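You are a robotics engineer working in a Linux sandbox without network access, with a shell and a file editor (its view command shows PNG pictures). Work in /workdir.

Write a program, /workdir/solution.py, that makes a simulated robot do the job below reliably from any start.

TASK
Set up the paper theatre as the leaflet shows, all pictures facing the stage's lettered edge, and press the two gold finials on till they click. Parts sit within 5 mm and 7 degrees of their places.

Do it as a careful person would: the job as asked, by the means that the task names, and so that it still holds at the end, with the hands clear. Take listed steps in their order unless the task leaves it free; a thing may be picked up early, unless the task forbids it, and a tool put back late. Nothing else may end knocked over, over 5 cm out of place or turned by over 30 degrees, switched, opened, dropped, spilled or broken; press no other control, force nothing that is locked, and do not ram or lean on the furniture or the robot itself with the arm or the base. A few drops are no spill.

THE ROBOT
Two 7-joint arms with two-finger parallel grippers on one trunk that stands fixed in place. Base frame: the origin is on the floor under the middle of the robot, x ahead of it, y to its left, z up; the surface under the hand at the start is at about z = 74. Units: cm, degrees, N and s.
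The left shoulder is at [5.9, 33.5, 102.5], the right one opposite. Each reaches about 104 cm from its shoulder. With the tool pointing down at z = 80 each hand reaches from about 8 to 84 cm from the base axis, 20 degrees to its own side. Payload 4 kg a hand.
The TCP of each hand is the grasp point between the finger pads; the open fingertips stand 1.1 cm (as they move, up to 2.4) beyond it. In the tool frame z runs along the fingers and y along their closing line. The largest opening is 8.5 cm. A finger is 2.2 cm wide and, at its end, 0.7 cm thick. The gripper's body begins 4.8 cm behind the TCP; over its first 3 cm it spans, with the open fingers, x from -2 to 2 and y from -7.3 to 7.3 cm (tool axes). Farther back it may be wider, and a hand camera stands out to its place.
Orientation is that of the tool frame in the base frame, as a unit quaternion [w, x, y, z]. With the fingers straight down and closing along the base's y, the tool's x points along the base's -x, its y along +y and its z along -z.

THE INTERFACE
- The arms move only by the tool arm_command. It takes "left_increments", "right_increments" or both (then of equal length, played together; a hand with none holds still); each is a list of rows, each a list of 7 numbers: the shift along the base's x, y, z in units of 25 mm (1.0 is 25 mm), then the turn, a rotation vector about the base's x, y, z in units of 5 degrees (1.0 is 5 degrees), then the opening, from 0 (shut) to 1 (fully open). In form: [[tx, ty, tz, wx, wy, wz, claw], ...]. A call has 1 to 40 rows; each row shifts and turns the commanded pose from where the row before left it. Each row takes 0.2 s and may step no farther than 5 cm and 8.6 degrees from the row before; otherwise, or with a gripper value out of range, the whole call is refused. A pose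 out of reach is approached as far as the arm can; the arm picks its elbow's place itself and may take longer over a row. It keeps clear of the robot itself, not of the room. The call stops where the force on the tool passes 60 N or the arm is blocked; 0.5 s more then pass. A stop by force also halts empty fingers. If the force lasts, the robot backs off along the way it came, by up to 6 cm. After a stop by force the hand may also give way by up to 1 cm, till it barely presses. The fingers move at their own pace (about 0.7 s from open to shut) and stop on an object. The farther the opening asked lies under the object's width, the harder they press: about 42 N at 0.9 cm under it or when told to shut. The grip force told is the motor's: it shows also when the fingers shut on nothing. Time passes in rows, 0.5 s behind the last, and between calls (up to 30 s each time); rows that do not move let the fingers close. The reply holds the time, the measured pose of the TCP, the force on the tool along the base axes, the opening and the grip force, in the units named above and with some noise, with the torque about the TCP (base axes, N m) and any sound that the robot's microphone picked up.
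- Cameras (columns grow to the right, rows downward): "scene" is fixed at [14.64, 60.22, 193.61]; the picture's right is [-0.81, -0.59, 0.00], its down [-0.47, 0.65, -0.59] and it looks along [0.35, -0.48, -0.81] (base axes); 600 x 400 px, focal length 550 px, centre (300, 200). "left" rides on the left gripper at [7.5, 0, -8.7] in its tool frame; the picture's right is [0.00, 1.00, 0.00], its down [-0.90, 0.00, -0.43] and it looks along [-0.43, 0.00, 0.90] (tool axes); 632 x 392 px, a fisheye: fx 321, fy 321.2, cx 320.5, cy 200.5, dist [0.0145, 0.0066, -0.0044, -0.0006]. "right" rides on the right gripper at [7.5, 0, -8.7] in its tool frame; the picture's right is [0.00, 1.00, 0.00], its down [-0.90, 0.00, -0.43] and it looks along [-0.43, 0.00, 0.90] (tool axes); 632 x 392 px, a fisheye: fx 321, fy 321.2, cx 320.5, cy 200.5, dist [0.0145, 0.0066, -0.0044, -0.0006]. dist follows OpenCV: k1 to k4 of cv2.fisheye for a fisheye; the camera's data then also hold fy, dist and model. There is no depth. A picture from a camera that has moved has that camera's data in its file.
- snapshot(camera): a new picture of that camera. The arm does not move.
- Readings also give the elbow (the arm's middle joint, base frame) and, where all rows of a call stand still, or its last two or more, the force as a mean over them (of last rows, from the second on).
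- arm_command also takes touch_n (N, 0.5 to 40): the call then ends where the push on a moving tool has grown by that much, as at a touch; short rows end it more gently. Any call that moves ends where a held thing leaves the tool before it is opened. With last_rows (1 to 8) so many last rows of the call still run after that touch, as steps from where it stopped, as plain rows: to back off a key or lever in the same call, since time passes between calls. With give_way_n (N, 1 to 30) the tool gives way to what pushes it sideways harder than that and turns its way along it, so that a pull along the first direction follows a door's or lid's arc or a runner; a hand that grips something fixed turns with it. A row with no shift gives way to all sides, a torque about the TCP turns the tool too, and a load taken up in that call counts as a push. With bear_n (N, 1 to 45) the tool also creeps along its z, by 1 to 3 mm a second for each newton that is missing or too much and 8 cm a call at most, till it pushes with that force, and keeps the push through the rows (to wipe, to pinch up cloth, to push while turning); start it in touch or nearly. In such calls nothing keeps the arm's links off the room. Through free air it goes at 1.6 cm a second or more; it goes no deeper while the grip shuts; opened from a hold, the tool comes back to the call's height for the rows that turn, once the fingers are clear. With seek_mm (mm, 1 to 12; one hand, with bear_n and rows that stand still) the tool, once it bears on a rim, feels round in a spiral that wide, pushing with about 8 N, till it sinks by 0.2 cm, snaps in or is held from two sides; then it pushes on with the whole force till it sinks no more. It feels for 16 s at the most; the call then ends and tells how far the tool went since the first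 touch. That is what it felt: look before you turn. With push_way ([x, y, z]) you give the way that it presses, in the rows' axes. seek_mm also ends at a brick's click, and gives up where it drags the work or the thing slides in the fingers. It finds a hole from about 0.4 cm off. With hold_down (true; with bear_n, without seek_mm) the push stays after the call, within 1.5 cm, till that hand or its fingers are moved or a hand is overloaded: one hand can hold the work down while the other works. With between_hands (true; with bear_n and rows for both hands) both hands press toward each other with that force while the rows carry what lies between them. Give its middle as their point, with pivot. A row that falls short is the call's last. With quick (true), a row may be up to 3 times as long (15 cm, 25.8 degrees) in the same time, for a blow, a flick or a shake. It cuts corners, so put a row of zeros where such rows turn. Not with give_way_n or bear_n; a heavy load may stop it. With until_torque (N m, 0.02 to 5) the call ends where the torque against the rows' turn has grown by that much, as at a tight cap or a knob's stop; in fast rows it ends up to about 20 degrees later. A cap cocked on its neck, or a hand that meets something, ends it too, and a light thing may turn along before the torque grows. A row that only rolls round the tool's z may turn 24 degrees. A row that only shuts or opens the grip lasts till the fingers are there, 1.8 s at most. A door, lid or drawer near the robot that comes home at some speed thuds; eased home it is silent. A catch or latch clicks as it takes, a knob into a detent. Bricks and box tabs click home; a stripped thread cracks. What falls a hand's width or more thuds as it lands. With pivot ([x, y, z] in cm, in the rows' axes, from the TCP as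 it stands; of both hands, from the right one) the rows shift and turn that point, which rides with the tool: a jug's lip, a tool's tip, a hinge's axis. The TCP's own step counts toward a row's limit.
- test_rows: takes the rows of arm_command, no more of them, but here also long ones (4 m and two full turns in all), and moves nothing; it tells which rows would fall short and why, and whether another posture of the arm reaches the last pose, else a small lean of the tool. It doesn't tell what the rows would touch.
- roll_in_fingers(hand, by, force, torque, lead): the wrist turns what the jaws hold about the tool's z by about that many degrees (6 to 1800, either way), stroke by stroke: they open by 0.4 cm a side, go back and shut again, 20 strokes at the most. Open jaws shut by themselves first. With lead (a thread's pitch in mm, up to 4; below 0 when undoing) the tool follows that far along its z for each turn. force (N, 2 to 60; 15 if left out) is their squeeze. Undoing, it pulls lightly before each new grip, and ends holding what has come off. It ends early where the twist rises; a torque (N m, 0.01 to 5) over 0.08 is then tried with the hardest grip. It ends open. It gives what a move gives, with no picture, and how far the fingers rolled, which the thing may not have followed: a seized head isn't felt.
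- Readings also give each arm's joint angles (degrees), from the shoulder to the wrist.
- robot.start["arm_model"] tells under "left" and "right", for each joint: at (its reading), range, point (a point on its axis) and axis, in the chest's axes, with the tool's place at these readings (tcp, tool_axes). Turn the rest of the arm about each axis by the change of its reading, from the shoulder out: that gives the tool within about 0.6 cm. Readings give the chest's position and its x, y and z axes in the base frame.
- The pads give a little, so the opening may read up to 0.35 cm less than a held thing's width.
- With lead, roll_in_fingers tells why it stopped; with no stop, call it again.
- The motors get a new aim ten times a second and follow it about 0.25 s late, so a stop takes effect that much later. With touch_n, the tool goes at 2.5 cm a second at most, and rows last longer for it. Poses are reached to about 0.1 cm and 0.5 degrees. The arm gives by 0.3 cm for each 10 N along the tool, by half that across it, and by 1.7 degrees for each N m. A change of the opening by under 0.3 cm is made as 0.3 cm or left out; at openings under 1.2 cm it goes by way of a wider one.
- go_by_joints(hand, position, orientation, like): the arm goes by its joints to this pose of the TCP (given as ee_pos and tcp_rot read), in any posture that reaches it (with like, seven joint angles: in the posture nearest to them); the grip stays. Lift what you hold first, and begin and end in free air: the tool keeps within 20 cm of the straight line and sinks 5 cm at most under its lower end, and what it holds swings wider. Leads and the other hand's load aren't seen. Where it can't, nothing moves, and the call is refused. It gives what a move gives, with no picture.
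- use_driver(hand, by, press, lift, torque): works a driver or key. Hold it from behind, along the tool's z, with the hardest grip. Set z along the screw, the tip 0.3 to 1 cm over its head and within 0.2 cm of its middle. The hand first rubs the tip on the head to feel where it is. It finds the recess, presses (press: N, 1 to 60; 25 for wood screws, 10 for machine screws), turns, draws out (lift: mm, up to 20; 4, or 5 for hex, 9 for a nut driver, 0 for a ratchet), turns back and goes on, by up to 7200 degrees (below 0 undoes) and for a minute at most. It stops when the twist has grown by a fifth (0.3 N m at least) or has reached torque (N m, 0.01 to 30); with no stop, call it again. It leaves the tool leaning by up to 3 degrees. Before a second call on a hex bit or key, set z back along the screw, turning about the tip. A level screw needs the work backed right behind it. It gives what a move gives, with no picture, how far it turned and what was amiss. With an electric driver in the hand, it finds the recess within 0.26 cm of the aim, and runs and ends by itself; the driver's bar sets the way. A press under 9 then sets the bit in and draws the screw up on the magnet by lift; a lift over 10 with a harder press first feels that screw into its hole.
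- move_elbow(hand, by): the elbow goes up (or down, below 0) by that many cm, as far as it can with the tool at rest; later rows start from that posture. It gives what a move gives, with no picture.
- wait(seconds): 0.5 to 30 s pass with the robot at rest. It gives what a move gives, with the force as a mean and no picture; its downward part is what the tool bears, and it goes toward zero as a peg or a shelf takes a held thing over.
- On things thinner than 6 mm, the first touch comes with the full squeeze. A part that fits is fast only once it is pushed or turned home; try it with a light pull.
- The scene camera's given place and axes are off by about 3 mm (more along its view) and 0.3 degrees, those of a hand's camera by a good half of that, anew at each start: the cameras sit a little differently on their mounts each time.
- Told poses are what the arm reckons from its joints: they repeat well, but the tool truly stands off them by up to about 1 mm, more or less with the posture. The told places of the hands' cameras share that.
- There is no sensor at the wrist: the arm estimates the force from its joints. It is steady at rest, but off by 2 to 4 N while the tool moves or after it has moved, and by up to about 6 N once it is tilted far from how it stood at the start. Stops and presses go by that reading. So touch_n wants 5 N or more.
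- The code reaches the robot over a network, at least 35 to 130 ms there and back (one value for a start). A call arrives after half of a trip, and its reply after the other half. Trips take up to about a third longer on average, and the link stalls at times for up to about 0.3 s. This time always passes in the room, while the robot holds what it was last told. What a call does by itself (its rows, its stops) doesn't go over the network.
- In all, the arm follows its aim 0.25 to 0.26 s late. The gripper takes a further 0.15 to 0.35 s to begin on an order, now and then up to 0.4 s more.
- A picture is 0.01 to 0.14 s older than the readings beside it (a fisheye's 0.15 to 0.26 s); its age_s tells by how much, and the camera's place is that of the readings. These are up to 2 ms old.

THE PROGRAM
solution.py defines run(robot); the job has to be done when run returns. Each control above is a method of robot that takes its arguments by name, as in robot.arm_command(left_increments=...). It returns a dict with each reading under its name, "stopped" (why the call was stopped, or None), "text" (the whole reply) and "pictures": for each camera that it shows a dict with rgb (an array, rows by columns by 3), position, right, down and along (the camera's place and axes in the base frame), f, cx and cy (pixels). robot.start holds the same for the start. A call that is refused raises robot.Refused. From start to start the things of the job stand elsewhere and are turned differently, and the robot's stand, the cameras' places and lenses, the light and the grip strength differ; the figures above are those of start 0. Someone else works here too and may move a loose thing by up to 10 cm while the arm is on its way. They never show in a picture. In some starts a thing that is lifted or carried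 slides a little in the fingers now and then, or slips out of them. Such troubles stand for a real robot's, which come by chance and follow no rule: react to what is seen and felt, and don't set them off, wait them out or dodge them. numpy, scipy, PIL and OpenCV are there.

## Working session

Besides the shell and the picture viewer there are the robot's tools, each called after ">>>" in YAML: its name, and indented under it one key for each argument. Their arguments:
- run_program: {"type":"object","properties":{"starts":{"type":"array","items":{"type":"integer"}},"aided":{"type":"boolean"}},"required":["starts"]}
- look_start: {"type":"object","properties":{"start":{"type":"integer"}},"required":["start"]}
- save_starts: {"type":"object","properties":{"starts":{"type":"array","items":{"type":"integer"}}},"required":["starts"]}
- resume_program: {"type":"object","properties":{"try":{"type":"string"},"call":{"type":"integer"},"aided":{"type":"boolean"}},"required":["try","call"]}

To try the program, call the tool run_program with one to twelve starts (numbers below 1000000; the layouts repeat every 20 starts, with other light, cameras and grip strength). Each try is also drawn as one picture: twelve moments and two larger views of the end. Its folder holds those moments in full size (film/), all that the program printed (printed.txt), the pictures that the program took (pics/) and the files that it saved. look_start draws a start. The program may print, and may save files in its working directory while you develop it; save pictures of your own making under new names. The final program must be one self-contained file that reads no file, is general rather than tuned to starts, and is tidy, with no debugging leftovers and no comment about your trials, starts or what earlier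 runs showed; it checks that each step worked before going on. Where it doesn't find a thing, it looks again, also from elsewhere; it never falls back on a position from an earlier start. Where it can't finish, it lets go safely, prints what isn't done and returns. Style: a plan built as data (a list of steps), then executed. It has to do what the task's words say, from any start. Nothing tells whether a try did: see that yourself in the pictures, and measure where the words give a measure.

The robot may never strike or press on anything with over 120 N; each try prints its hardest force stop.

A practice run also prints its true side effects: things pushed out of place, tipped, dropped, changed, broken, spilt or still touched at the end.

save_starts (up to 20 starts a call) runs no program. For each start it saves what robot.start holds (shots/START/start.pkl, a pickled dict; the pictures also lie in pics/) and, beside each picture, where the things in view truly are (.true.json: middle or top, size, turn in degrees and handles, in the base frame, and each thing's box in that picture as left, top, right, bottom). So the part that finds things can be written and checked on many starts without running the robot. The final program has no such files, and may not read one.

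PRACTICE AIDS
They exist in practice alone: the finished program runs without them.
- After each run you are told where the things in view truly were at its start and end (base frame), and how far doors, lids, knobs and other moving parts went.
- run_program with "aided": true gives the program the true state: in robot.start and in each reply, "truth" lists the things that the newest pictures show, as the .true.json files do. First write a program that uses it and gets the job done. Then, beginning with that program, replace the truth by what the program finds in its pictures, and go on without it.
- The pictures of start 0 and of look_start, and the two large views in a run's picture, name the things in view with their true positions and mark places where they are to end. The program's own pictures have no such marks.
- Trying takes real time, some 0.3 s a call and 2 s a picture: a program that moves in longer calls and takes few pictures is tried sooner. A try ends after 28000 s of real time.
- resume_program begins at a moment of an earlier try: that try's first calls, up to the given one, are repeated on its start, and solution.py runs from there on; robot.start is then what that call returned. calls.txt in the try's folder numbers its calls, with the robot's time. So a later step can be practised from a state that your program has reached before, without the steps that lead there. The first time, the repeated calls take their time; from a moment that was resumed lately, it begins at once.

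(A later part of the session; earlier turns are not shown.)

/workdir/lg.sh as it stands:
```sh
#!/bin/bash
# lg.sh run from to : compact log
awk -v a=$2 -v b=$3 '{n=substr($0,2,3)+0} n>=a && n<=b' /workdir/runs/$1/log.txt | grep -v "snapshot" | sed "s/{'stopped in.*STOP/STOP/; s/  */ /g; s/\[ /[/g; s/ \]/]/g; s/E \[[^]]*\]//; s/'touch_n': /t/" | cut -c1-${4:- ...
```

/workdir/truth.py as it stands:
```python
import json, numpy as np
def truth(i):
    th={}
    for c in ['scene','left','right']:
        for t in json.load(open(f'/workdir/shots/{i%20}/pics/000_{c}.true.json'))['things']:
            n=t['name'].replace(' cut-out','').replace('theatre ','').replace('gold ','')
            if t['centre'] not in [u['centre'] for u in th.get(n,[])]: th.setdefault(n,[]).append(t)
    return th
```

```bash
cd /workdir; cat tmp/both.txt; for r in 026_start121 026_start131 026_start126 026_start127 026_start133; do echo == $r; grep -n "TROUBLE\|REFUSED\|STEP" runs/$r/log.txt | grep -v "can't get a view" | cut -c1-120 | tail -14; done; cat src/z_debug.py
```

```text
start 0: robot 802 s, cpu 64 s, snaps 86 elbows 53 lays 4 []
start 1: robot 713 s, cpu 79 s, snaps 80 elbows 50 lays 2 []
start 2: robot 764 s, cpu 69 s, snaps 80 elbows 51 lays 2 []
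start 3: robot 665 s, cpu 64 s, snaps 80 elbows 38 lays 2 []
start 4: robot 750 s, cpu 88 s, snaps 80 elbows 53 lays 2 []
start 5: robot 728 s, cpu 81 s, snaps 80 elbows 50 lays 2 []
start 6: robot 756 s, cpu 130 s, snaps 80 elbows 52 lays 2 []
start 7: robot 608 s, cpu 68 s, snaps 83 elbows 31 lays 3 []
start 8: robot 658 s, cpu 54 s, snaps 77 elbows 37 lays 1 []
no leaflet
start 9: robot 798 s, cpu 60 s, snaps 80 elbows 55 lays 2 []
no leaflet
start 10: robot 695 s, cpu 61 s, snaps 80 elbows 44 lays 2 []
start 11: robot 651 s, cpu 57 s, snaps 83 elbows 34 lays 3 []
start 12: robot 718 s, cpu 74 s, snaps 80 elbows 53 lays 2 []
start 13: robot 739 s, cpu 72 s, snaps 80 elbows 49 lays 2 []
start 14: robot 641 s, cpu 59 s, snaps 83 elbows 36 lays 3 []
start 15: robot 697 s, cpu 81 s, snaps 83 elbows 42 lays 3 []
start 16: robot 570 s, cpu 70 s, snaps 80 elbows 25 lays 2 []
start 17: robot 734 s, cpu 125 s, snaps 80 elbows 40 lays 2 []
start 18: robot 665 s, cpu 66 s, snaps 80 elbows 41 lays 2 []
no leaflet
start 19: robot 602 s, cpu 49 s, snaps 80 elbows 33 lays 2 []
== 026_start121
185:[173   343] STEP 7 set_part left tulip cpu 19
210:[195   399] STEP 8 set_part left sunflower cpu 27
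238:[220   459] STEP 9 set_part right pink flower cpu 35
263:[243   501] TROUBLE the pink flower can't be handed over
271:[249   516] STEP 9 set_part right pink flower cpu 47
286:[263   546] TROUBLE the pink flower can't be handed over
294:[269   562] STEP 9 set_part right pink flower cpu 57
309:[283   592] TROUBLE the pink flower can't be handed over
316:[289   608] STEP 9 set_part right pink flower cpu 66
331:[303   638] TROUBLE the pink flower can't be handed over
338:[309   653] STEP 9 set_part right pink flower cpu 76
353:[323   682] TROUBLE the pink flower can't be handed over
360:[329   698] STEP 9 set_part right pink flower cpu 85
375:[343   728] TROUBLE the pink flower can't be handed over
== 026_start131
123:[112   222] STEP 7 set_part left tulip cpu 15
144:[130   249] STEP 8 set_part left sunflower cpu 17
166:[149   281] STEP 9 set_part right pink flower cpu 19
168:[150   284] TROUBLE the right hand finds no grip for the pink flower
180:[159   296] STEP 9 set_part right pink flower cpu 24
183:[161   305] TROUBLE the right hand finds no grip for the pink flower
194:[169   314] STEP 9 set_part right pink flower cpu 30
197:[171   322] TROUBLE the right hand finds no grip for the pink flower
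208:[179   331] STEP 9 set_part right pink flower cpu 35
211:[181   340] TROUBLE the right hand finds no grip for the pink flower
222:[189   349] STEP 9 set_part right pink flower cpu 40
225:[191   358] TROUBLE the right hand finds no grip for the pink flower
236:[199   367] STEP 9 set_part right pink flower cpu 45
239:[201   375] TROUBLE the right hand finds no grip for the pink flower
== 026_start126
391:[358   730] STEP 15 set_part right arch cpu 40
418:[382   781] STEP 16 press_finial right first finial cpu 44
484:[432   882] STEP 17 press_finial right second finial cpu 51
543:[477   970] TROUBLE the right arm fell short
552:[487   986] STEP 17 press_finial right second finial cpu 63
567:[496  1021] TROUBLE the second finial isn't seen in its place
575:[504  1040] STEP 17 press_finial right second finial cpu 69
588:[511  1068] TROUBLE the second finial isn't where it was seen
595:[518  1091] STEP 17 press_finial right second finial cpu 74
610:[527  1123] TROUBLE the second finial isn't where it was seen
617:[535  1151] STEP 17 press_finial right second finial cpu 80
632:[554  1208] TROUBLE the right hand has no free way
639:[562  1218] STEP 17 press_finial right second finial cpu 87
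654:[581  1276] TROUBLE the right hand has no free way
== 026_start127
323:[287   498] STEP 16 press_finial right first finial cpu 39
386:[334   581] STEP 17 press_finial right second finial cpu 45
405:[347   624] TROUBLE the right hand finds no grip for the second finial
413:[355   649] STEP 17 press_finial right second finial cpu 51
427:[362   676] TROUBLE the right hand finds no grip for the second finial
434:[369   699] STEP 17 press_finial right second finial cpu 57
448:[376   728] TROUBLE the right hand finds no grip for the second finial
455:[383   751] STEP 17 press_finial right second finial cpu 62
469:[390   779] TROUBLE the right hand finds no grip for the second finial
476:[397   802] STEP 17 press_finial right second finial cpu 68
529:[437   907] TROUBLE the second finial slipped out of the fingers
536:[445   921] STEP 17 press_finial right second finial cpu 86
613:[510  1081] STEP 18 check_theatre cpu 96
652:[524  1105] STEP 19 clear_hands cpu 97
== 026_start133
155:[141   306] STEP 8 set_part left sunflower cpu 23
181:[164   371] STEP 9 set_part right pink flower cpu 34
208:[188   418] STEP 10 set_part left toadstool cpu 38
233:[210   466] STEP 11 set_part right snail cpu 44
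260:[234   512] STEP 12 set_part right first post cpu 46
262:[235   513] TROUBLE the right hand finds no grip for the first post
274:[244   532] STEP 12 set_part right first post cpu 57
301:[268   577] STEP 13 set_part right second post cpu 58
325:[289   612] STEP 14 sight_posts right cpu 61
340:[303   632] STEP 15 set_part right arch cpu 61
365:[325   690] STEP 16 press_finial right first finial cpu 65
433:[377   816] STEP 17 press_finial right second finial cpu 76
497:[426   909] STEP 18 check_theatre cpu 82
528:[437   936] STEP 19 clear_hands cpu 83


# ================================================================ DEBUG LAYER
import pickle, time, traceback, base64, zlib
np.set_printoptions(precision=2, suppress=True, linewidth=200)
DBG = dict(call=0, t=0.0, snap=0, truth={}, rig=None, step=0)
_logf = open("log.txt", "w")


def log(*a, show=False):
    s = f"[{DBG['call']:3d} {DBG['t']:5.0f}] " + " ".join(str(x) for x in a)
    _logf.write(s + "\n"); _logf.flush()
    if show: print(s)


def state_of(rig):
    sc = rig.scene
    things = [sc.leaflet, *sc.slabs, *sc.parts.values()]
    return dict(wall=sc.wall, step=DBG['step'], call=DBG['call'],
                things={t.name: (t.base and t.base.name, t.local) for t in things},
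                arms={h: dict(tool=a.tool, joints=a.joints, opening=a.opening, asked=a.asked, sent=a.sent, mount=a.mount, camera=a.camera,
                              load=a.load and a.load.name, carried=a.carried) for h, a in rig.arms.items()})


def restore(rig, st, readings=True):
    sc = rig.scene
    things = {t.name: t for t in [sc.leaflet, *sc.slabs, *sc.parts.values()]}
    sc.wall = st['wall']
    for n, (b, l) in st['things'].items():
        things[n].base, things[n].local = things.get(b), l
    for h, d in st['arms'].items():
        for k, v in d.items():
            if readings or k not in ('tool', 'joints', 'opening'):
                setattr(rig.arms[h], k, things.get(v) if k == 'load' else v)


class Spy:
    def __init__(self, robot):
        self.r, self.Refused, self.start = robot, robot.Refused, RESUME['first'] if RESUME else robot.start
        DBG['first'] = {k: v for k, v in self.start.items()}
        pickle.dump(DBG['first'], open("first.pkl", "wb"))

    def __getattr__(self, name):
        def call(**kw):
            pred = None
            if name == 'arm_command' and not any('increments' not in k for k in kw):
                a = DBG['rig'].arms['left' if 'left_increments' in kw else 'right']
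                q, P = a.joints, a.tool.copy()
                for r in np.array(kw[a.hand + '_increments']):
                    N = nudge([0, 0, 0, *r[3:6] * 5]) @ P; N[:3, 3] = P[:3, 3] + r[:3] * 2.5; P = N
                    q, pl = a.chain.follow(q, P)
                    if q is None: break
                pred = None if q is None else pl[3]
                q0 = a.joints
            try: rep = getattr(self.r, name)(**kw)
            except self.Refused:
                log('REFUSED', name, kw); raise
            if pred is not None and not rep['stopped'] and len(kw[a.hand + '_increments']) > 3:
                DBG.setdefault('moves', []).append((DBG['call'] + 1, a.hand, q0, a.tool, kw[a.hand + '_increments'], rep[a.hand + '_joint angles'], rep[a.hand + '_elbow'], pred, rep['time'] - DBG['t']))
                pickle.dump(DBG['moves'], open('moves.pkl', 'wb'))
            DBG['call'] += 1
            DBG['t'] = rep.get('time', DBG['t'])
            for t in rep.get('truth', []) if isinstance(rep.get('truth'), list) else (rep.get('truth') or {}).get('things', []):
                DBG['truth'].setdefault(t['name'], {})[DBG['call']] = DBG['truth'].get(t['name'], {}).get(DBG['call'], []) + [t]
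            if name == 'snapshot':
                DBG['snap'] += 1
                pic = rep['pictures'][kw['camera']]
                pickle.dump(dict(picture=pic, camera=kw['camera'], state=state_of(DBG['rig']), truth=rep.get('truth')), open(f"s{DBG['call']:04d}.pkl", "wb"))
                log('snapshot', kw['camera'])
            elif name != 'wait':
                h = kw.get('hand') or ('left' if 'left_increments' in kw else 'right')
                opts = {k: v for k, v in kw.items() if 'increments' not in k and k not in ('hand', 'position', 'orientation', 'like')}
                if 'like' in kw: opts = f"J {np.round(rep[h + '_joint angles'])}" + (' LIKEOFF' if np.abs(np.subtract(rep[h + '_joint angles'], kw['like'])).max() > 10 else '')
                extra = {k: v for k, v in rep.items() if not k.startswith(('left', 'right', 'chest')) and k not in ('time', 'stopped', 'text', 'pictures', 'truth') and not k.startswith(('stopped in', 'stops so', 'hardest'))}
                log(name[:4], h[0], len(kw.get(h + '_increments', [])), opts or '', aim_of(pose_of(rep[h + '_ee_pos'], rep[h + '_tcp_rot'])),
                    'F', np.array(rep[h + '_wrist_force']).round(1), 'op', rep[h + '_opening'], rep[h + '_grasp_force'], 'E', np.round(rep[h + '_elbow']), '' if pred is None or rep['stopped'] or norm(pred - rep[h + '_elbow']) < 1.5 else f"OFF {norm(pred - rep[h + '_elbow']):.1f}", extra or '',
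                    ('STOP ' + rep['stopped'][:90]) if rep['stopped'] else '')
            return rep
        return call


def true_of(name):
    key = [k for k in DBG['truth'] if name.split()[-1 if 'post' in name or 'finial' in name else 0] in k]
    if not key: return None
    c = max(DBG['truth'][key[0]])
    return [(c, t['centre'], t['yaw'], t['tilt']) for t in DBG['truth'][key[0]][c]]


def overlay(tag, view, edges):
    im = cv2.resize(np.ascontiguousarray(view.lens['rgb'][:, :, ::-1]), None, fx=2, fy=2, interpolation=cv2.INTER_CUBIC)
    if len(edges.points):
        for u in view.project(edges.only(view.sees(edges.points)).points):
            cv2.circle(im, (int(2 * u[0] + 1), int(2 * u[1] + 1)), 1, (255, 255, 0), -1)
    cv2.imwrite(f"o{DBG['call']:04d}_{tag}.jpg", im)


_fit_pose = fit_pose
def fit_pose(edges_of, pose, views, leeway, spans=(0.5, 0.25, 0.1), screens=None):
    fit = _fit_pose(edges_of, pose, views, leeway, spans, screens)
    import sys
    who = sys._getframe(1).f_code.co_name
    if who not in ('<genexpr>', 'find_slabs', 'find_room', '<listcomp>', 'calibrate'):
        d = inverse(pose) @ fit.pose
        name = getattr(getattr(edges_of, '__self__', None), 'name', 'slab')
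        log('fit', who, name, f"share {fit.share:.2f} n {fit.count}", 'moved', d[:3, 3], rotvec(d), 'at', fit.pose[:3, 3], round(yaw_of(fit.pose), 1),
            '' if name == 'slab' else true_of(name) or '')
        overlay(name.replace(' ', '_'), views[-1], edges_of(apply(inverse(fit.pose), views[-1].eye)).moved(fit.pose))
    return fit


_fit_mount = fit_mount
def fit_mount(*a):
    mount, fit = _fit_mount(*a)
    log('mount', mount, f"share {fit.share:.2f} n {fit.count}", fit.pose[:3, 3], round(yaw_of(fit.pose), 2), true_of('stage') or '')
    return mount, fit


_Trouble_init = Trouble.__init__
def _tinit(self, *a):
    Exception.__init__(self, *a)
    log('TROUBLE', *a)
Trouble.__init__ = _tinit

_Rig_init = Rig.__init__
def _rinit(self, robot):
    _Rig_init(self, robot)
    DBG['rig'] = self
    if RESUME is not None:
        restore(self, RESUME)
Rig.__init__ = _rinit
RESUME = None


def traced(index, action):
    def step(rig, *arguments):
        DBG['step'] = index
        pickle.dump(state_of(rig), open(f"step{index:02d}_c{DBG['call']:04d}.pkl", "wb"))
        log('STEP', index, action.__name__, *arguments, f'cpu {time.process_time():.0f}')
        return action(rig, *arguments)
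    step.__name__, step.__doc__ = action.__name__, action.__doc__
    return step


_run = run
def run(robot):
    first = 0 if RESUME is None else RESUME['step']
    if RESUME is not None:
        DBG['call'] = RESUME['call']
    PLAN[:] = [(step[0], traced(i, step[1]), *step[2:]) for i, step in enumerate(PLAN) if i >= first]
    try:
        _run(Spy(robot))
    except Exception:
        log(traceback.format_exc(), show=True)
    log('END', f'cpu {time.process_time():.0f}', show=True)
```

```bash
cd /workdir; ./lg.sh 026_start121 220 265; echo; ./lg.sh 026_start131 140 162; cat lib.py
```

```text
[220 459] fit track slab share 0.61 n 382 moved [0.02 0.02 0.] [0. 0. 0.07] at [61.96 0.59 77.] 11.3 
[220 459] fit measure sunflower share 0.67 n 125 moved [0.06 -0.03 0.01] [-0.36 -0.24 -0.04] at [68.7 1.85 75.81] 11.3 [(220, [68.5, 1.8, 80.3], 11.0, 0)]
[220 459] STEP 9 set_part right pink flower cpu 35
[221 464] go_b l 0 J [-10. 6. 2. 100. -0. 74. 132.] [39.98 40. 105. 59.9 0.14 -0.21] F [-0.8 1. 0.3] op 1.47 0.1  
[222 465] arm_ r 1 [38.99 -35.99 105. -60.16 -0.06 0.1] F [0.3 0.8 0.7] op 1.47 0.0  
[223 469] arm_ r 8 [51.14 -36.16 85.97 -86.76 0.16 -0.] F [0.2 -0.2 1.3] op 1.47 0.1  
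[225 470] fit track slab share 0.88 n 355 moved [-0.06 -0.02 0.] [0. 0. 0.1] at [62.27 -36.39 75.6] -86.5 
[225 470] fit measure pink flower share 0.92 n 151 moved [0.02 -0.03 0.01] [-0.61 0.02 0.01] at [62.23 -27.89 74.41] -86.5 [(225, [62.3, -28.0, 78.9], -87.0, 0)]
[226 473] arm_ r 8 [62.34 -27.85 87.89 -86.84 -0.25 -0.4] F [-0.6 0.4 2.] op 1.47 0.0  
[228 474] fit check_unmoved slab share 0.96 n 129 moved [0.04 -0.05 0.] [0. 0. 0.] at [62.22 -36.43 75.6] -86.5 
[229 477] arm_ r 4 {t12} [62.34 -27.89 83.89 -86.35 -0.03 -0.81] F [0.8 1.2 2.7] op 1.47 0.0  
[230 478] arm_ r 1 [62.35 -27.89 83.91 -86.35 -0.03 -0.81] F [1. 1.3 3.] op 0.27 19.9  
[231 479] arm_ r 3 [62.29 -27.87 85.91 -86.35 -0.03 -0.81] F [0. 0.8 2.1] op 0.27 19.8  
[232 482] arm_ r 11 [40.03 -0.05 96.98 -90. 0.16 0.16] F [-0.1 1.7 0.8] op 0.27 19.9  
[234 483] fit hand_over pink flower share 0.00 n 0 moved [0. 0. 0.] [0. 0. 0.] at [40.06 -0.07 87.5] -90.0 [(234, [40.1, -0.1, 91.9], -90.0, 0)]
[235 486] arm_ r 6 [39.99 -0. 97. -119.9 0.21 0.14] F [0.5 0.7 1.6] op 0.27 20.1  
[237 487] fit hand_over pink flower share 0.00 n 0 moved [0. 0. 0.] [0. 0. 0.] at [39.99 -0.04 87.52] -119.9 [(237, [40.1, -0.1, 92.0], -120.0, 0)]
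[238 491] arm_ r 10 [40.02 -0.02 97. -60. 0.02 -0.26] F [-1. 0.2 1.4] op 0.27 19.6  
[240 492] fit hand_over pink flower share 0.00 n 0 moved [0. 0. 0.] [0. 0. 0.] at [39.98 -0.04 87.52] -60.0 [(240, [40.1, -0.1, 92.0], -60.0, 0)]
[241 500] go_b r 0 J [44. 26. -0. 87. 0. 67. -14.] [40.02 -0.02 96.98 -149.73 -0.08 0.14] F [-0.5 0.6 1.2] op 0.27 19.8  
[243 501] fit hand_over pink flower share 0.00 n 0 moved [0. 0. 0.] [0. 0. 0.] at [40.05 -0.03 87.5] -149.7 [(243, [40.1, -0.1, 91.9], -150.0, 0)]
[243 501] TROUBLE the pink flower can't be handed over
[244 511] go_b r 0 J [-4. 4. 2. 102. -0. 74. 126.] [39. -36. 104.98 -60.1 -0.21 0.14] F [0.5 1.9 0.5] op 0.27 19.5  
[245 513] arm_ l 10 [52. 16.99 103.97 -0. 5.04 0.] F [-2. -1. 0.2] op 1.47 0.0  
[246 515] arm_ l 1 [51.99 17. 103.98 -0. 5.04 0.] F [-1.9 -1. 0.1] op 8.52 0.0  
[249 516] fit gold_balls slab share 0.71 n 20 moved [-0.03 -0.07 -0.01] [0. 0. 0.] at [71.77 -18.87 75.08] 0.0 
[249 516] fit gold_balls slab share 1.00 n 28 moved [-0.2 -0.22 -0.01] [0. 0. 0.] at [50.8 -26.62 76.68] 0.0 
[249 516] STEP 9 set_part right pink flower cpu 47
[250 521] arm_ l 10 [39.99 39.95 104.94 60.1 0.1 -0.06] F [-1.2 0.2 0.4] op 8.52 0.0  
[251 522] arm_ l 1 [39.98 39.95 104.94 60. 0.1 -0.06] F [-1.1 0.2 0.4] op 1.53 0.0  
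[252 527] go_b r 0 J [42. 26. -3. 87. 1. 67. 45.] [40. -0.02 97.02 -90.16 -0.08 0.08] F [0.8 -0.4 3.4] op 0.27 19.6  
[254 528] fit hand_over pink flower share 0.00 n 0 moved [0. 0. 0.] [0. 0. 0.] at [40.01 -0. 87.54] -90.2 [(254, [40.1, 0.0, 92.0], -90.0, 0)]
[255 531] arm_ r 6 [39.98 0.02 96.98 -119.74 -0.06 -0.1] F [-0.1 0.6 3.1] op 0.27 19.3  
[257 532] fit hand_over pink flower share 0.00 n 0 moved [0. 0. 0.] [0. 0. 0.] at [39.97 0.04 87.5] -119.7 [(257, [40.1, 0.0, 91.9], -120.0, 0)]
[258 537] arm_ r 10 [39.98 -0.02 97.03 -60.1 0.11 -0.2] F [0.1 0.6 2.5] op 0.27 19.0  
[260 538] fit hand_over pink flower share 0.00 n 0 moved [0. 0. 0.] [0. 0. 0.] at [39.96 -0.05 87.55] -60.1 [(260, [40.0, -0.1, 92.0], -60.0, 0)]
[261 545] go_b r 0 J [44. 26. -1. 87. 0. 67. -14.] [39.99 -0.01 96.98 -149.73 0.11 -0.03] F [-0.2 0. 1.9] op 0.27 19.8  
[263 546] fit hand_over pink flower share 0.00 n 0 moved [0. 0. 0.] [0. 0. 0.] at [39.97 -0.01 87.5] -149.7 [(263, [40.1, -0.1, 91.9], -150.0, 0)]
[263 546] TROUBLE the pink flower can't be handed over
[264 557] go_b r 0 J [-4. 4. 2. 102. -0. 74. 126.] [39. -35.95 105.04 -60.26 -0.06 0.1] F [-0.7 1.5 1.6] op 0.27 19.7  
[265 559] arm_ l 10 [51.98 17.06 104.02 0.12 5.04 0.11] F [-2.2 1.6 1.8] op 1.53 0.1  

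[140 270] arm_ l 20 [66.52 -3.42 85.86 89.46 -40.13 0.06] F [1.2 -1.6 0.8] op 0.28 32.0  
[142 271] fit track slab share 0.82 n 179 moved [0. -0.09 0.] [0. 0. -0.46] at [66.53 2.23 77.] -91.0 
[143 272] arm_ l 4 [66.38 -3.45 85.28 89.13 -40.2 0.03] F [-0.2 -0.3 1.4] op 0.28 31.6  
[144 273] arm_ l 1 [66.41 -3.3 85.34 89.13 -40.2 0.03] F [-0.3 -0.8 0.6] op 0.28 32.2  
[145 275] arm_ l 7 {t8} [66.47 -3.3 83.73 88.92 -40.2 0.12] F [-0.3 0.4 3.7] op 0.28 31.3  
[146 276] arm_ l 1 [66.46 -3.33 83.59 89.13 -40.2 0.03] F [-0.4 -0.1 0.5] op 1.47 0.0  
[147 280] arm_ l 12 [54.09 -0.13 86.19 89.08 -19.63 0.09] F [0. -0.4 0.9] op 1.47 0.1  
[149 281] fit track slab share 0.82 n 483 moved [-0.02 -0.02 0.] [0. 0. 0.28] at [66.51 2.24 77.] -90.7 
[149 281] fit measure sunflower share 0.98 n 182 moved [-0.04 -0.05 0.23] [0.23 0.04 -0.04] at [66.32 -4.52 76.03] -90.7 [(149, [66.4, -4.5, 80.3], -91.0, 0)]
[149 281] STEP 9 set_part right pink flower cpu 19
[150 284] arm_ l 13 [40. 39.94 105.02 60.26 -0.14 0.21] F [0. -0.1 -0.5] op 1.47 0.0  
[150 284] TROUBLE the right hand finds no grip for the pink flower
[151 288] arm_ r 10 [52.01 -18.92 104. -0.24 5.16 -0.22] F [1.8 2.2 1.2] op 1.47 0.0  
[152 290] arm_ r 1 [52. -18.94 104.01 0.22 5.04 -0.24] F [1.6 2.3 1.4] op 8.51 0.2  
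[153 292] arm_ l 10 [51.95 16.95 103.96 -0.22 5.04 0.12] F [0.9 0.3 0.8] op 1.47 0.1  
[154 294] arm_ l 1 [51.94 16.96 103.96 -0.22 5.16 0.12] F [0.9 0.4 0.7] op 8.51 0.1  
[159 296] fit gold_balls slab share 0.64 n 18 moved [-0.01 0.1 -0.05] [0. 0. 0.] at [69.39 -18.7 76.64] 0.0 
[159 296] fit gold_balls slab share 0.79 n 22 moved [0.24 0.02 0.05] [0. 0. 0.] at [61.64 -21.58 76.74] 0.0 
[159 296] fit gold_balls slab share 0.61 n 17 moved [-0.19 -0.11 -0.02] [0. 0. 0.] at [61.21 -21.31 76.67] 0.0 
[159 296] fit gold_balls slab share 0.94 n 16 moved [-0.65 -0.04 -0.19] [0. 0. 0.] at [69.55 -18.44 76.5] 0.0 
[159 296] STEP 9 set_part right pink flower cpu 24
[160 303] arm_ l 10 [39.97 40.01 105. 60. -0.21 -0.14] F [-0.4 -0.9 0.5] op 8.51 0.1  
[161 305] arm_ r 1 [52. -18.93 104.01 0.22 5.04 -0.24] F [1.5 2.5 0.4] op 1.47 0.0  
[161 305] TROUBLE the right hand finds no grip for the pink flower
[162 307] arm_ r 3 [52.07 -19.02 104. 0.22 5.04 -0.24] F [1.9 2.3 0.3] op 1.47 0.0  
"""Loads the sources for offline tests."""
import sys, glob, pickle, time
sys.path.insert(0,'/workdir')
from truth import truth
for f in sorted(glob.glob('/workdir/src/[a-h]_*.py')): exec(compile(open(f).read(),f,'exec'))
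np.set_printoptions(precision=2,suppress=True,linewidth=200)
def load(f): return pickle.load(open(f,'rb'))
def draw(v,edges,im=None,k=2,col=(255,255,0)):
    if im is None: im=cv2.resize(np.ascontiguousarray(v.lens['rgb'][:,:,::-1]),None,fx=k,fy=k,interpolation=cv2.INTER_CUBIC)
    if edges is not None and len(edges.points):
        e=edges.only(v.sees(edges.points))
        for u in v.project(e.points): cv2.circle(im,(int((u[0]+.5)*k),int((u[1]+.5)*k)),1,col,-1)
    return im
def true_scene(scene,i):
    T=truth(i); st=T['stage'][0]; out={scene.stage:placed(*st['centre'][:2],77,st['yaw'])}
    for b,n,o in ((scene.boards[0],'toadstool',(4,-11)),(scene.boards[1],'snail',(-8.5,-8))):
        t=T[n][0]; out[b]=placed(*t['centre'][:2],75.6,t['yaw'])@shift(-o[0],-o[1])
    return out
class Dummy:
    def __init__(s,i): s.start=load(f'/workdir/shots/{i}/start.pkl')
exec(open('/workdir/src/z_debug.py').read().split("def state_of")[1].split("class Spy")[0].join(["def state_of",""]))
_rigs={}
def snap(run,call):
    """(rig as it was, view, truth) of a saved snapshot"""
    if run not in _rigs:
        class D: start=load(f'/workdir/runs/{run}/first.pkl')
        _rigs[run]=Rig(D)
    rig=_rigs[run]; d=load(f'/workdir/runs/{run}/s{call:04d}.pkl'); restore(rig,d['state'])
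    v=rig.view(d['picture'],rig.arms[d['camera']].mount if d['camera']!='scene' else np.zeros(6))
    return rig,v,d['truth']
def calls(run): return sorted(int(f[-8:-4]) for f in glob.glob(f'/workdir/runs/{run}/s[0-9]*.pkl'))
def ortho(v,c,half,s,up=UP,step=.5,g=.7):
    """picture around point c on the plane facing the eye"""
    from cam import grid,gamma
    d=unit(c-v.eye); ex=unit(np.cross(d,up)); ey=np.cross(ex,d)
    u,w=np.meshgrid(np.arange(-half[0],half[0],1/s),np.arange(half[1],-half[1],-1/s))
    px=v.project(c+u[...,None]*ex+w[...,None]*ey).astype(np.float32)
    im=gamma(cv2.remap(np.ascontiguousarray(v.lens['rgb'][:,:,::-1]),px[...,0],px[...,1],cv2.INTER_CUBIC),g)
    return grid(im,(-half[0],half[0]),(-half[1],half[1]),s,step) if step else im
def sheet(ims,cols,f='/workdir/tmp/a.png'):
    h=max(i.shape[0] for i in ims); w=max(i.shape[1] for i in ims)
    ims=[cv2.copyMakeBorder(i,0,h-i.shape[0],0,w-i.shape[1],0) for i in ims]; ims+=[ims[0]*0]*(-len(ims)%cols)
    cv2.imwrite(f,np.vstack([np.hstack(ims[k:k+cols]) for k in range(0,len(ims),cols)]))
```

```bash
cd /workdir; cat src/f_looking.py
```

```text
# ---------------------------------------------------------------- looking

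# From where a thing is best seen: the direction from it to the eye, and how far off.
Sight = namedtuple("Sight", "bearing elevation distance")
WORK_AREA = (36, 92, -56, 60)
ADRIFT = (1, 1, 1, 10, 10, 10)  # the leeway of a part that nothing guides
SURVEYS = ({"left": (52, 17, 104, 0, 5, 0), "right": (52, -19, 104, 0, 5, 0)},
           {"left": (46, 36, 106, -15, 10, 0), "right": (48, -6, 106, 0, 10, 0)},
           {"left": (48, 6, 106, 0, 10, 0), "right": (46, -36, 106, 15, 10, 0)})


def front_of(pose):
    """The bearing toward which a part's picture faces."""
    return yaw_of(pose) - 90


def toward_arm(arm, pose):
    """The bearing from a pose to the arm's shoulder."""
    x, y, _ = arm.chain.shoulder - pose[:3, 3]
    return np.degrees(np.arctan2(y, x))


def outlooks(rig, arm, thing, pose, sight, near):
    """Tool poses from which the hand's camera would see a thing well: the best, and likest to near, first."""
    screens = rig.scene.screens(thing) + rig.other(arm).bulk(thing)
    own, near, target = Gripper.at(arm.opening).boxes, aim_of(near), apply(pose, thing.focus)

    @cache
    def seen_from(swerve, rise, farther):
        way = turn(2, sight.bearing + swerve) @ turn(1, -min(sight.elevation + rise, 88))
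        eye = target + (sight.distance + farther) * way[:3, 0]
        points = apply(pose, thing.edges(apply(inverse(pose), eye)).points)
        some = points[::len(points) // 40 + 1]
        return eye, some[~screens.hide(eye, some)], len(points) / max(len(some), 1), len(points)

    def cost(option):
        swerve, rise, farther, spin, tilt = option
        return abs(swerve) / 300 + abs(rise) / 200 + farther / 80 + abs(spin) / 600 + abs(tilt - 0.5 * near[4]) / 500

    waiting, whole = [], max(seen_from(0, 0, 0)[3], 1)
    options = product((0, -20, 20, -40, 40), (0, 12, -12, 24), (0, 5, 11),
                      (0, -30, 30, -60, 60, -90, 90, -135, 135, 180), (0, 20, -20, 40, -40))
    for index, option in enumerate(sorted(options, key=cost)):
        while waiting and waiting[0][0] <= cost(option):
            yield heappop(waiting)[2]
        eye, points, weight, _ = seen_from(*option[:3])
        tool = tool_pose((0, 0, 0, near[3] + option[3], option[4], 0))
        tool[:3, 3] = eye - (tool @ arm.camera)[:3, 3]
        if len(points) and arm.chain.spare(tool) > 1.5 and arm.chain.ease(tool) > 8:
            camera = Camera(arm.lens, tool @ arm.camera, own.moved(tool))
            share = min(1.0, weight * (camera.sees(points) & camera.frames(camera.project(points), 25)).sum() / whole)
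            if share > 0.3:
                heappush(waiting, (cost(option) + 0.7 * (1 - share), index, tool))
    while waiting:
        yield heappop(waiting)[2]


def look_at(rig, arm, thing, sight, near=None, pose=None):
    """Takes the hand to where it sees the thing, and gives its view."""
    obstacles = rig.obstacles(arm)
    tools = outlooks(rig, arm, thing, thing.pose if pose is None else pose, sight, arm.tool if near is None else near)
    clear = (tool for tool in tools if all(obstacles.clearance(tool, opening) > 1.0 for opening in (arm.opening, 2.0)))
    for tool in islice(clear, 25):
        route = rig.route(arm, tool)
        if route is not None:
            rig.follow(arm, route[0])
            return rig.snapshot(arm)
    raise Unseen(f"the {arm.hand} hand can't get a view of the {thing.name}")


def views_of(rig, arm, thing, swerves, elevation, distance):
    """Views of a thing from those of these sides that the hand can get to, counted from the arm's own side."""
    for swerve in swerves:
        with suppress(Unseen):
            yield look_at(rig, arm, thing, Sight(toward_arm(arm, thing.pose) + swerve, elevation, distance))


def dressed(scene, slab):
    """The edges of a slab together with those of the parts on it, as a function of the eye."""
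    riders = scene.riders(slab)

    def edges(eye):
        sets = []
        for thing, local in [(slab, np.eye(4))] + [(part, part.local) for part in riders]:
            own = thing.edges(apply(inverse(local), eye)).moved(local)
            others = sum((part.boxes.moved(part.local) for part in riders if part is not thing),
                         Boxes() if thing is slab else slab.boxes.moved(shift(z=-0.2)))
            sets.append(own.only(~others.hide(eye, own.points)))
        return Edges.joined(sets)

    return edges


def around(pose, shifts, turns):
    return np.array([pose @ placed(x, y, 0, yaw) for yaw, x, y in product(turns, shifts, shifts)])


def find_slabs(scene, views):
    """Searches the whole table for the stage and the boards, which it tells apart by what stands on them."""
    found = {}
    for kind in ([scene.stage], scene.boards):
        rim, rated = partial(slab_edges, kind[0].size, kind[0].to_table), []
        for pose in sweep_level(views, rim(50 * UP), kind[0].top, WORK_AREA, range(0, 180, 3)):
            near = around(pose, np.arange(-2.4, 2.5, 0.4), range(-4, 5, 2))
            fit = fit_pose(rim, near[match_poses(rim, near, views, 0.4).argmax()], views, (1, 1, 0, 0, 0, 3), (0.6, 0.3))
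            for slab, flip in product(kind if fit.count > 25 else (), (0, 180)):
                whole = fit_pose(dressed(scene, slab), fit.pose @ turn(2, flip), views, (0.5, 0.5, 0, 0, 0, 1), (0.3, 0.15))
                stayed = slab.pose is not None and gap(whole.pose, slab.pose)[0] < 15 and gap(whole.pose, slab.pose)[1] < 60
                if whole.share > 0.25:
                    rated.append((whole.share * whole.count * (3 if stayed else 1), slab, whole.pose))
        for _, slab, pose in sorted(rated, key=lambda entry: -entry[0]):
            if slab not in found and all(gap(pose, other)[0] > 20 for other in found.values()):
                found[slab] = pose
    return found


def find_room(scene, views):
    """Finds the leaflet, and the right wall by the end of the green table top."""
    poses = [placed(x, y, TABLE_Z, yaw) for x, y, yaw
             in product(np.arange(75, 97, 1.5), np.arange(-21, 22, 1.5), range(-105, -74, 3))]
    scores = match_poses(scene.leaflet.edges, poses, views, 1.0, most=60)
    fit = fit_pose(scene.leaflet.edges, poses[scores.argmax()], views, (2, 2, 0, 0, 0, 4), (1.2, 0.6, 0.3))
    if scores.max() > 0.35 and fit.share > 0.3:
        scene.leaflet.put(fit.pose)
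    end = Edges.line((40, 0, 0), (95, 0, 0), (0, -1, 0), (0, 1, 0.3), 0.0, spacing=1.0)
    poses = [shift(0, y, TABLE_Z) for y in np.arange(-74, -50, 0.5)]
    scores = match_poses(lambda eye: end, poses, views, 1.2, scene.screens())
    if scores.max() > 0.4:
        end = poses[scores.argmax()][1, 3]
        scene.wall = end + np.clip(UNSEEN_WALL - 2 - end, 0.5, 2)


def gold_balls(scene, view, screens):
    """The gold balls that one view shows lying about: (how sure, middle)."""
    _, reddish, yellowish = np.moveaxis(view.tones, -1, 0)
    gold = np.clip((yellowish - 0.9) / 0.5, 0, 1) * np.clip((0.95 - np.abs(reddish - 0.6)) / 0.3, 0, 1)
    gold = cv2.GaussianBlur(gold.astype(np.float32), (0, 0), 1.5)
    spots = np.stack(np.meshgrid(np.arange(25, 105, 0.4), np.arange(-68, 68, 0.4), 0), -1).reshape(-1, 3)
    spots[:, 2] = scene.ground(spots) + BALL_RADIUS
    spots = spots[sample(gold, view.project(spots))[:, 0] > 0.3]
    spots = spots[view.sees(spots + 0.5 * UP) & ~screens.hide(view.eye, spots + 0.5 * UP, 0.4)]
    if not len(spots):
        return []
    toward = unit(view.eye - spots)
    first, angle = unit(np.cross(toward, (0.6, 0.8, 0.01)))[:, None], np.arange(12)[:, None] * np.pi / 6
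    ring = np.cos(angle) * first + np.sin(angle) * np.cross(toward[:, None], first)
    inside, outside = (sample(gold, view.project(spots[:, None] + radius * ring))[..., 0].mean(1) for radius in (0.75, 1.7))
    scores, balls = inside - outside, []
    while scores.max() > 0.3:
        best = scores.argmax()
        fit = fit_pose(Finial.ball, shift(*spots[best]), [view], (0.5, 0.5, 0.3, 0, 0, 0), (0.5, 0.25), screens)
        if fit.share > 0.4 and fit.count > 9:
            balls.append((scores[best] * fit.count, fit.pose[:3, 3]))
        scores[norm(np.cross(spots - spots[best], toward[best])) < 2.0] = 0
    return balls


def spot_finials(rig, views):
    """Notes where the loose finials lie; one that isn't in sight stays where it was last seen."""
    scene, held = rig.scene, [arm.load for arm in rig.arms.values()]
    loose = [part for part in map(scene.parts.get, FINIALS) if part.base is not scene.stage and part not in held]
    screens = scene.screens(*loose) + (Boxes() if scene.leaflet.pose is None else bulk_of([scene.leaflet]))
    seen = sorted((ball for view in views for ball in gold_balls(scene, view, screens)), key=lambda ball: -ball[0])
    hidden = [part.pose[:3, 3] for part in loose if part.pose is not None
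              and not any(view.sees(part.pose[None, :3, 3] + 0.5 * UP, screens)[0] for view in views)]
    balls = []
    for ball in [middle for _, middle in seen] + hidden:
        if len(balls) < len(loose) and all(norm(ball - other) > 2.1 for other in balls):
            balls.append(ball)
    for part in loose:
        if part.pose is not None:
            balls.sort(key=lambda ball: norm(ball - part.pose[:3, 3]))
        part.put(shift(*balls.pop(0)) if balls else None)


def hover(rig, arm, aim):
    """Takes the open hand to an aim high over the table, or near it."""
    rig.go(arm, *(tool_pose(np.add(aim, (0, 0, rise, arm.side * spin, 0, 0))) for spin, rise in product((0, 25, -40), (0, 6))))
    rig.set_opening(arm, 8.5)


def survey(rig):
    """Looks over the table from above, from further places as long as something is missing."""
    views, arms = [], [arm for arm in rig.arms.values() if arm.load is None]
    for arm in sorted(rig.arms.values(), key=Arm.outboard):
        if arm not in arms or arm.outboard() < 12:
            rig.rest(arm)
    for aims in SURVEYS:
        for arm in sorted(arms, key=lambda arm: -abs(aims[arm.hand][1])):
            hover(rig, arm, aims[arm.hand])
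        views += [rig.snapshot(arm) for arm in arms]
        found = find_slabs(rig.scene, views)
        if len(found) == len(rig.scene.slabs):
            for slab, pose in found.items():
                slab.put(pose)
            find_room(rig.scene, views + [rig.view(rig.robot.snapshot(camera="scene")["pictures"]["scene"])])
            return spot_finials(rig, views)
    raise Trouble("the stage and the two boards aren't all to be seen")


def calibrate(rig, hand):
    """Learns how the hand's camera sits on its mount, by seeing the stage from four sides."""
    arm, stage = rig.arms[hand], rig.scene.stage
    rig.rest(rig.other(arm))
    rig.set_opening(arm, 8.5)
    views = []
    for quarter, (x, y) in enumerate(((-8, 7), (0, -2), (-5, 7), (0, -2))):
        aims = [(*stage.pose[:3, 3] + (x, arm.side * y, height), arm.side * 90 * quarter, 0, 0) for height in (13, 18, 24)]
        rig.go(arm, *(arm.chain.drawn_in(tool_pose(aim), 2.0) for aim in aims))
        views.append(rig.snapshot(arm))
    edges = dressed(rig.scene, stage)
    fits = [fit_pose(edges, stage.pose @ turn(2, flip), views, (1, 1, 0, 0, 0, 3), (0.6, 0.3)) for flip in (0, 180)]
    mount, fit = fit_mount(edges, max(fits, key=lambda fit: fit.count).pose, views, arm.mount)
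    if fit.share < 0.45:
        raise Trouble("the stage isn't where it was seen")
    arm.mount = mount
    stage.put(fit.pose)


def track(rig, slab, view, *held):
    """Takes the slab's pose anew from a close view."""
    screens = rig.scene.screens(slab, *rig.scene.riders(slab)) + sum(held, Boxes())
    fit = fit_pose(dressed(rig.scene, slab), slab.pose, [view], (0.5, 0.5, 0, 0, 0, 1), (0.5, 0.25, 0.1), screens)
    if fit.share < 0.3 or fit.count < 20:
        raise Trouble(f"the {slab.name} isn't where it was seen")
    slab.put(fit.pose)


def check_unmoved(rig, part, view):
    """Makes sure that a part, or the board that carries it, is still where it was seen."""
    scene, board = rig.scene, part.base
    thing, edges = (part, part.all_edges) if board is None else (board, dressed(scene, board))
    fit = fit_pose(edges, thing.pose, [view], (0.5, 0.5, 0, 0, 0, 0), screens=scene.screens(thing, *scene.riders(thing)))
    if fit.expected > 12 and (fit.share < 0.25 or gap(fit.pose, thing.pose)[0] > 0.4):
        raise Trouble(f"the {thing.name} has moved")


def measure(rig, part, views, guess, leeway):
    """The part's pose near a guess, or None if it isn't seen there."""
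    fit = fit_pose(part.edges, guess, views, leeway, screens=rig.scene.screens(part))
    return fit.pose if fit.share > 0.35 and fit.count > 10 else None


def resting_poses(scene, part, patch, fall):
    """Poses of a part that has fallen so, all over a patch: one set for each way that it may be turned."""
    steps = np.arange(-patch.radius, patch.radius, 0.8)
    spots = np.array([(x, y, 0) for x, y in product(steps, steps) if np.hypot(x, y) < patch.radius]) + patch.pose[:3, 3]
    body = part.points[::len(part.points) // 30] - part.focus
    for yaw in np.linspace(0, 360, int(np.clip(6 * norm(body).max(), 26, 72)), endpoint=False):
        way = turn(2, yaw) @ turn(0, fall[0]) @ turn(1, fall[1])
        points = spots[:, None] + apply(way, body)
        rises = (scene.ground(points.reshape(-1, 3)).reshape(len(spots), -1) - points[..., 2]).max(1) + 0.1
        poses = np.tile(way, (len(spots), 1, 1))
        poses[:, :3, 3] = spots + rises[:, None] * UP - apply(way, part.focus)
        yield poses


def measure_fallen(rig, part, patch, views):
    """The pose of a part that lies, leans or stands anyhow on a patch; None if it isn't there."""
    scene, middle = rig.scene, shift(*(part.points.min(0) + part.points.max(0)) / 2)
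    screens, best = scene.screens(part), Fit(None, 0, 0)
    fitted = partial(fit_pose, part.all_edges, views=views, leeway=ADRIFT, spans=(0.6, 0.4, 0.25, 0.1), screens=screens)

    def guesses():
        board, local = scene.home_of(part)
        yield [board.pose @ local, scene.place_of(part)]
        for fall in part.falls:
            rated = []
            for poses in resting_poses(scene, part, patch, fall):
                scores = match_poses(part.all_edges, poses, views, 0.35, screens, most=40)
                rated.append((scores.max(), poses[scores.argmax()]))
            yield [pose for _, pose in sorted(rated, key=lambda entry: -entry[0])[:3]]

    for poses in guesses():
        fits = [fitted(pose) for pose in poses]
        fits += [fitted(fit.pose @ middle @ turn(0, 180) @ inverse(middle)) for fit in fits if fit.share > 0.6]
        best = max([best] + [fit for fit in fits if fit.count > 70], key=lambda fit: fit.share ** 4 * fit.count)
        if best.share > 0.82:
            break
    return best.pose if best.share > 0.7 else None


def find_fallen(rig, part):
    """Searches where the part was lost, then all round that, and looks at what it finds from close by."""
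    patches = [Patch(*part.lost_at + 14 * np.array(step)) for step in product((0, -1, 1), repeat=2)]
    for patch in sorted(patches, key=lambda patch: norm(patch.pose[:2, 3] - part.lost_at)):
        arm = rig.arms["left" if patch.pose[1, 3] > 0 else "right"]
        rig.rest(rig.other(arm))
        rig.set_opening(arm, 8.5)
        views = list(islice(views_of(rig, arm, patch, (0, -90, 90, 180, -45, 45), 60, 31), 4))
        part.put(measure_fallen(rig, part, patch, views) if views else None)
        if part.pose is not None:
            close = Patch(*apply(part.pose, part.focus)[:2], radius=5)
            views += islice(views_of(rig, arm, close, (45, -45, 135, -135), 58, 21), 2)
            fit = fit_pose(part.all_edges, part.pose, views, ADRIFT, screens=rig.scene.screens(part))
            part.put(fit.pose if fit.share > 0.65 else None)
        if part.pose is not None:
            return
    raise Trouble(f"the {part.name} is nowhere to be seen")


def measure_finial(rig, part, views, middle):
    """The pose of a finial whose ball is near this point, whichever way it is turned; None if there is none."""
    screens = rig.scene.screens(part)
    ball = fit_pose(part.ball, shift(*middle), views, (0.4, 0.4, 0.4, 0, 0, 0), (0.6, 0.3), screens).pose
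    floor = shift(*ball[:2, 3], rig.scene.ground(ball[None, :3, 3])[0])
    lying = abs(ball[2, 3] - floor[2, 3] - BALL_RADIUS) < 0.6
    if lying:
        ball = fit_pose(part.ball, raised(floor, BALL_RADIUS), views, (0.4, 0.4, 0.03, 0, 0, 0), (0.6, 0.3), screens).pose
    turns = [turn(2, 137.5 * index) @ turn(1, np.degrees(np.arccos(0.4 - (index + 0.5) / 65))) for index in range(90)]
    scores = np.array([match_poses(part.edges, [ball @ way], views, 0.1, screens)[0] for way in turns])
    fits = [fit_pose(part.edges, ball @ turns[index], views, (0.06, 0.06, 0.06, 10, 10, 0), (0.3, 0.15, 0.1), screens)
            for index in np.argsort(-scores)[:4]]
    best = max(fits, key=lambda fit: fit.share * fit.count)
    standing = fit_pose(part.edges, raised(floor, BALL_HEIGHT), views, part.leeway, (0.3, 0.15, 0.1), screens)
    best = standing if standing.share > best.share and standing.count > 15 else best
    return best.pose if best.share > 0.5 and best.count > 15 else None


def measure_peg(part, view, place):
    """A finial's place, by its peg."""
    near = around(place, np.arange(-0.9, 0.91, 0.1), (0,))
    fit = fit_pose(part.peg, near[match_poses(part.peg, near, [view], 0.1).argmax()], [view], part.leeway, (0.2, 0.1))
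    if fit.share < 0.5:
        raise Trouble(f"the peg for the {part.name} isn't to be seen")
    return fit.pose
```

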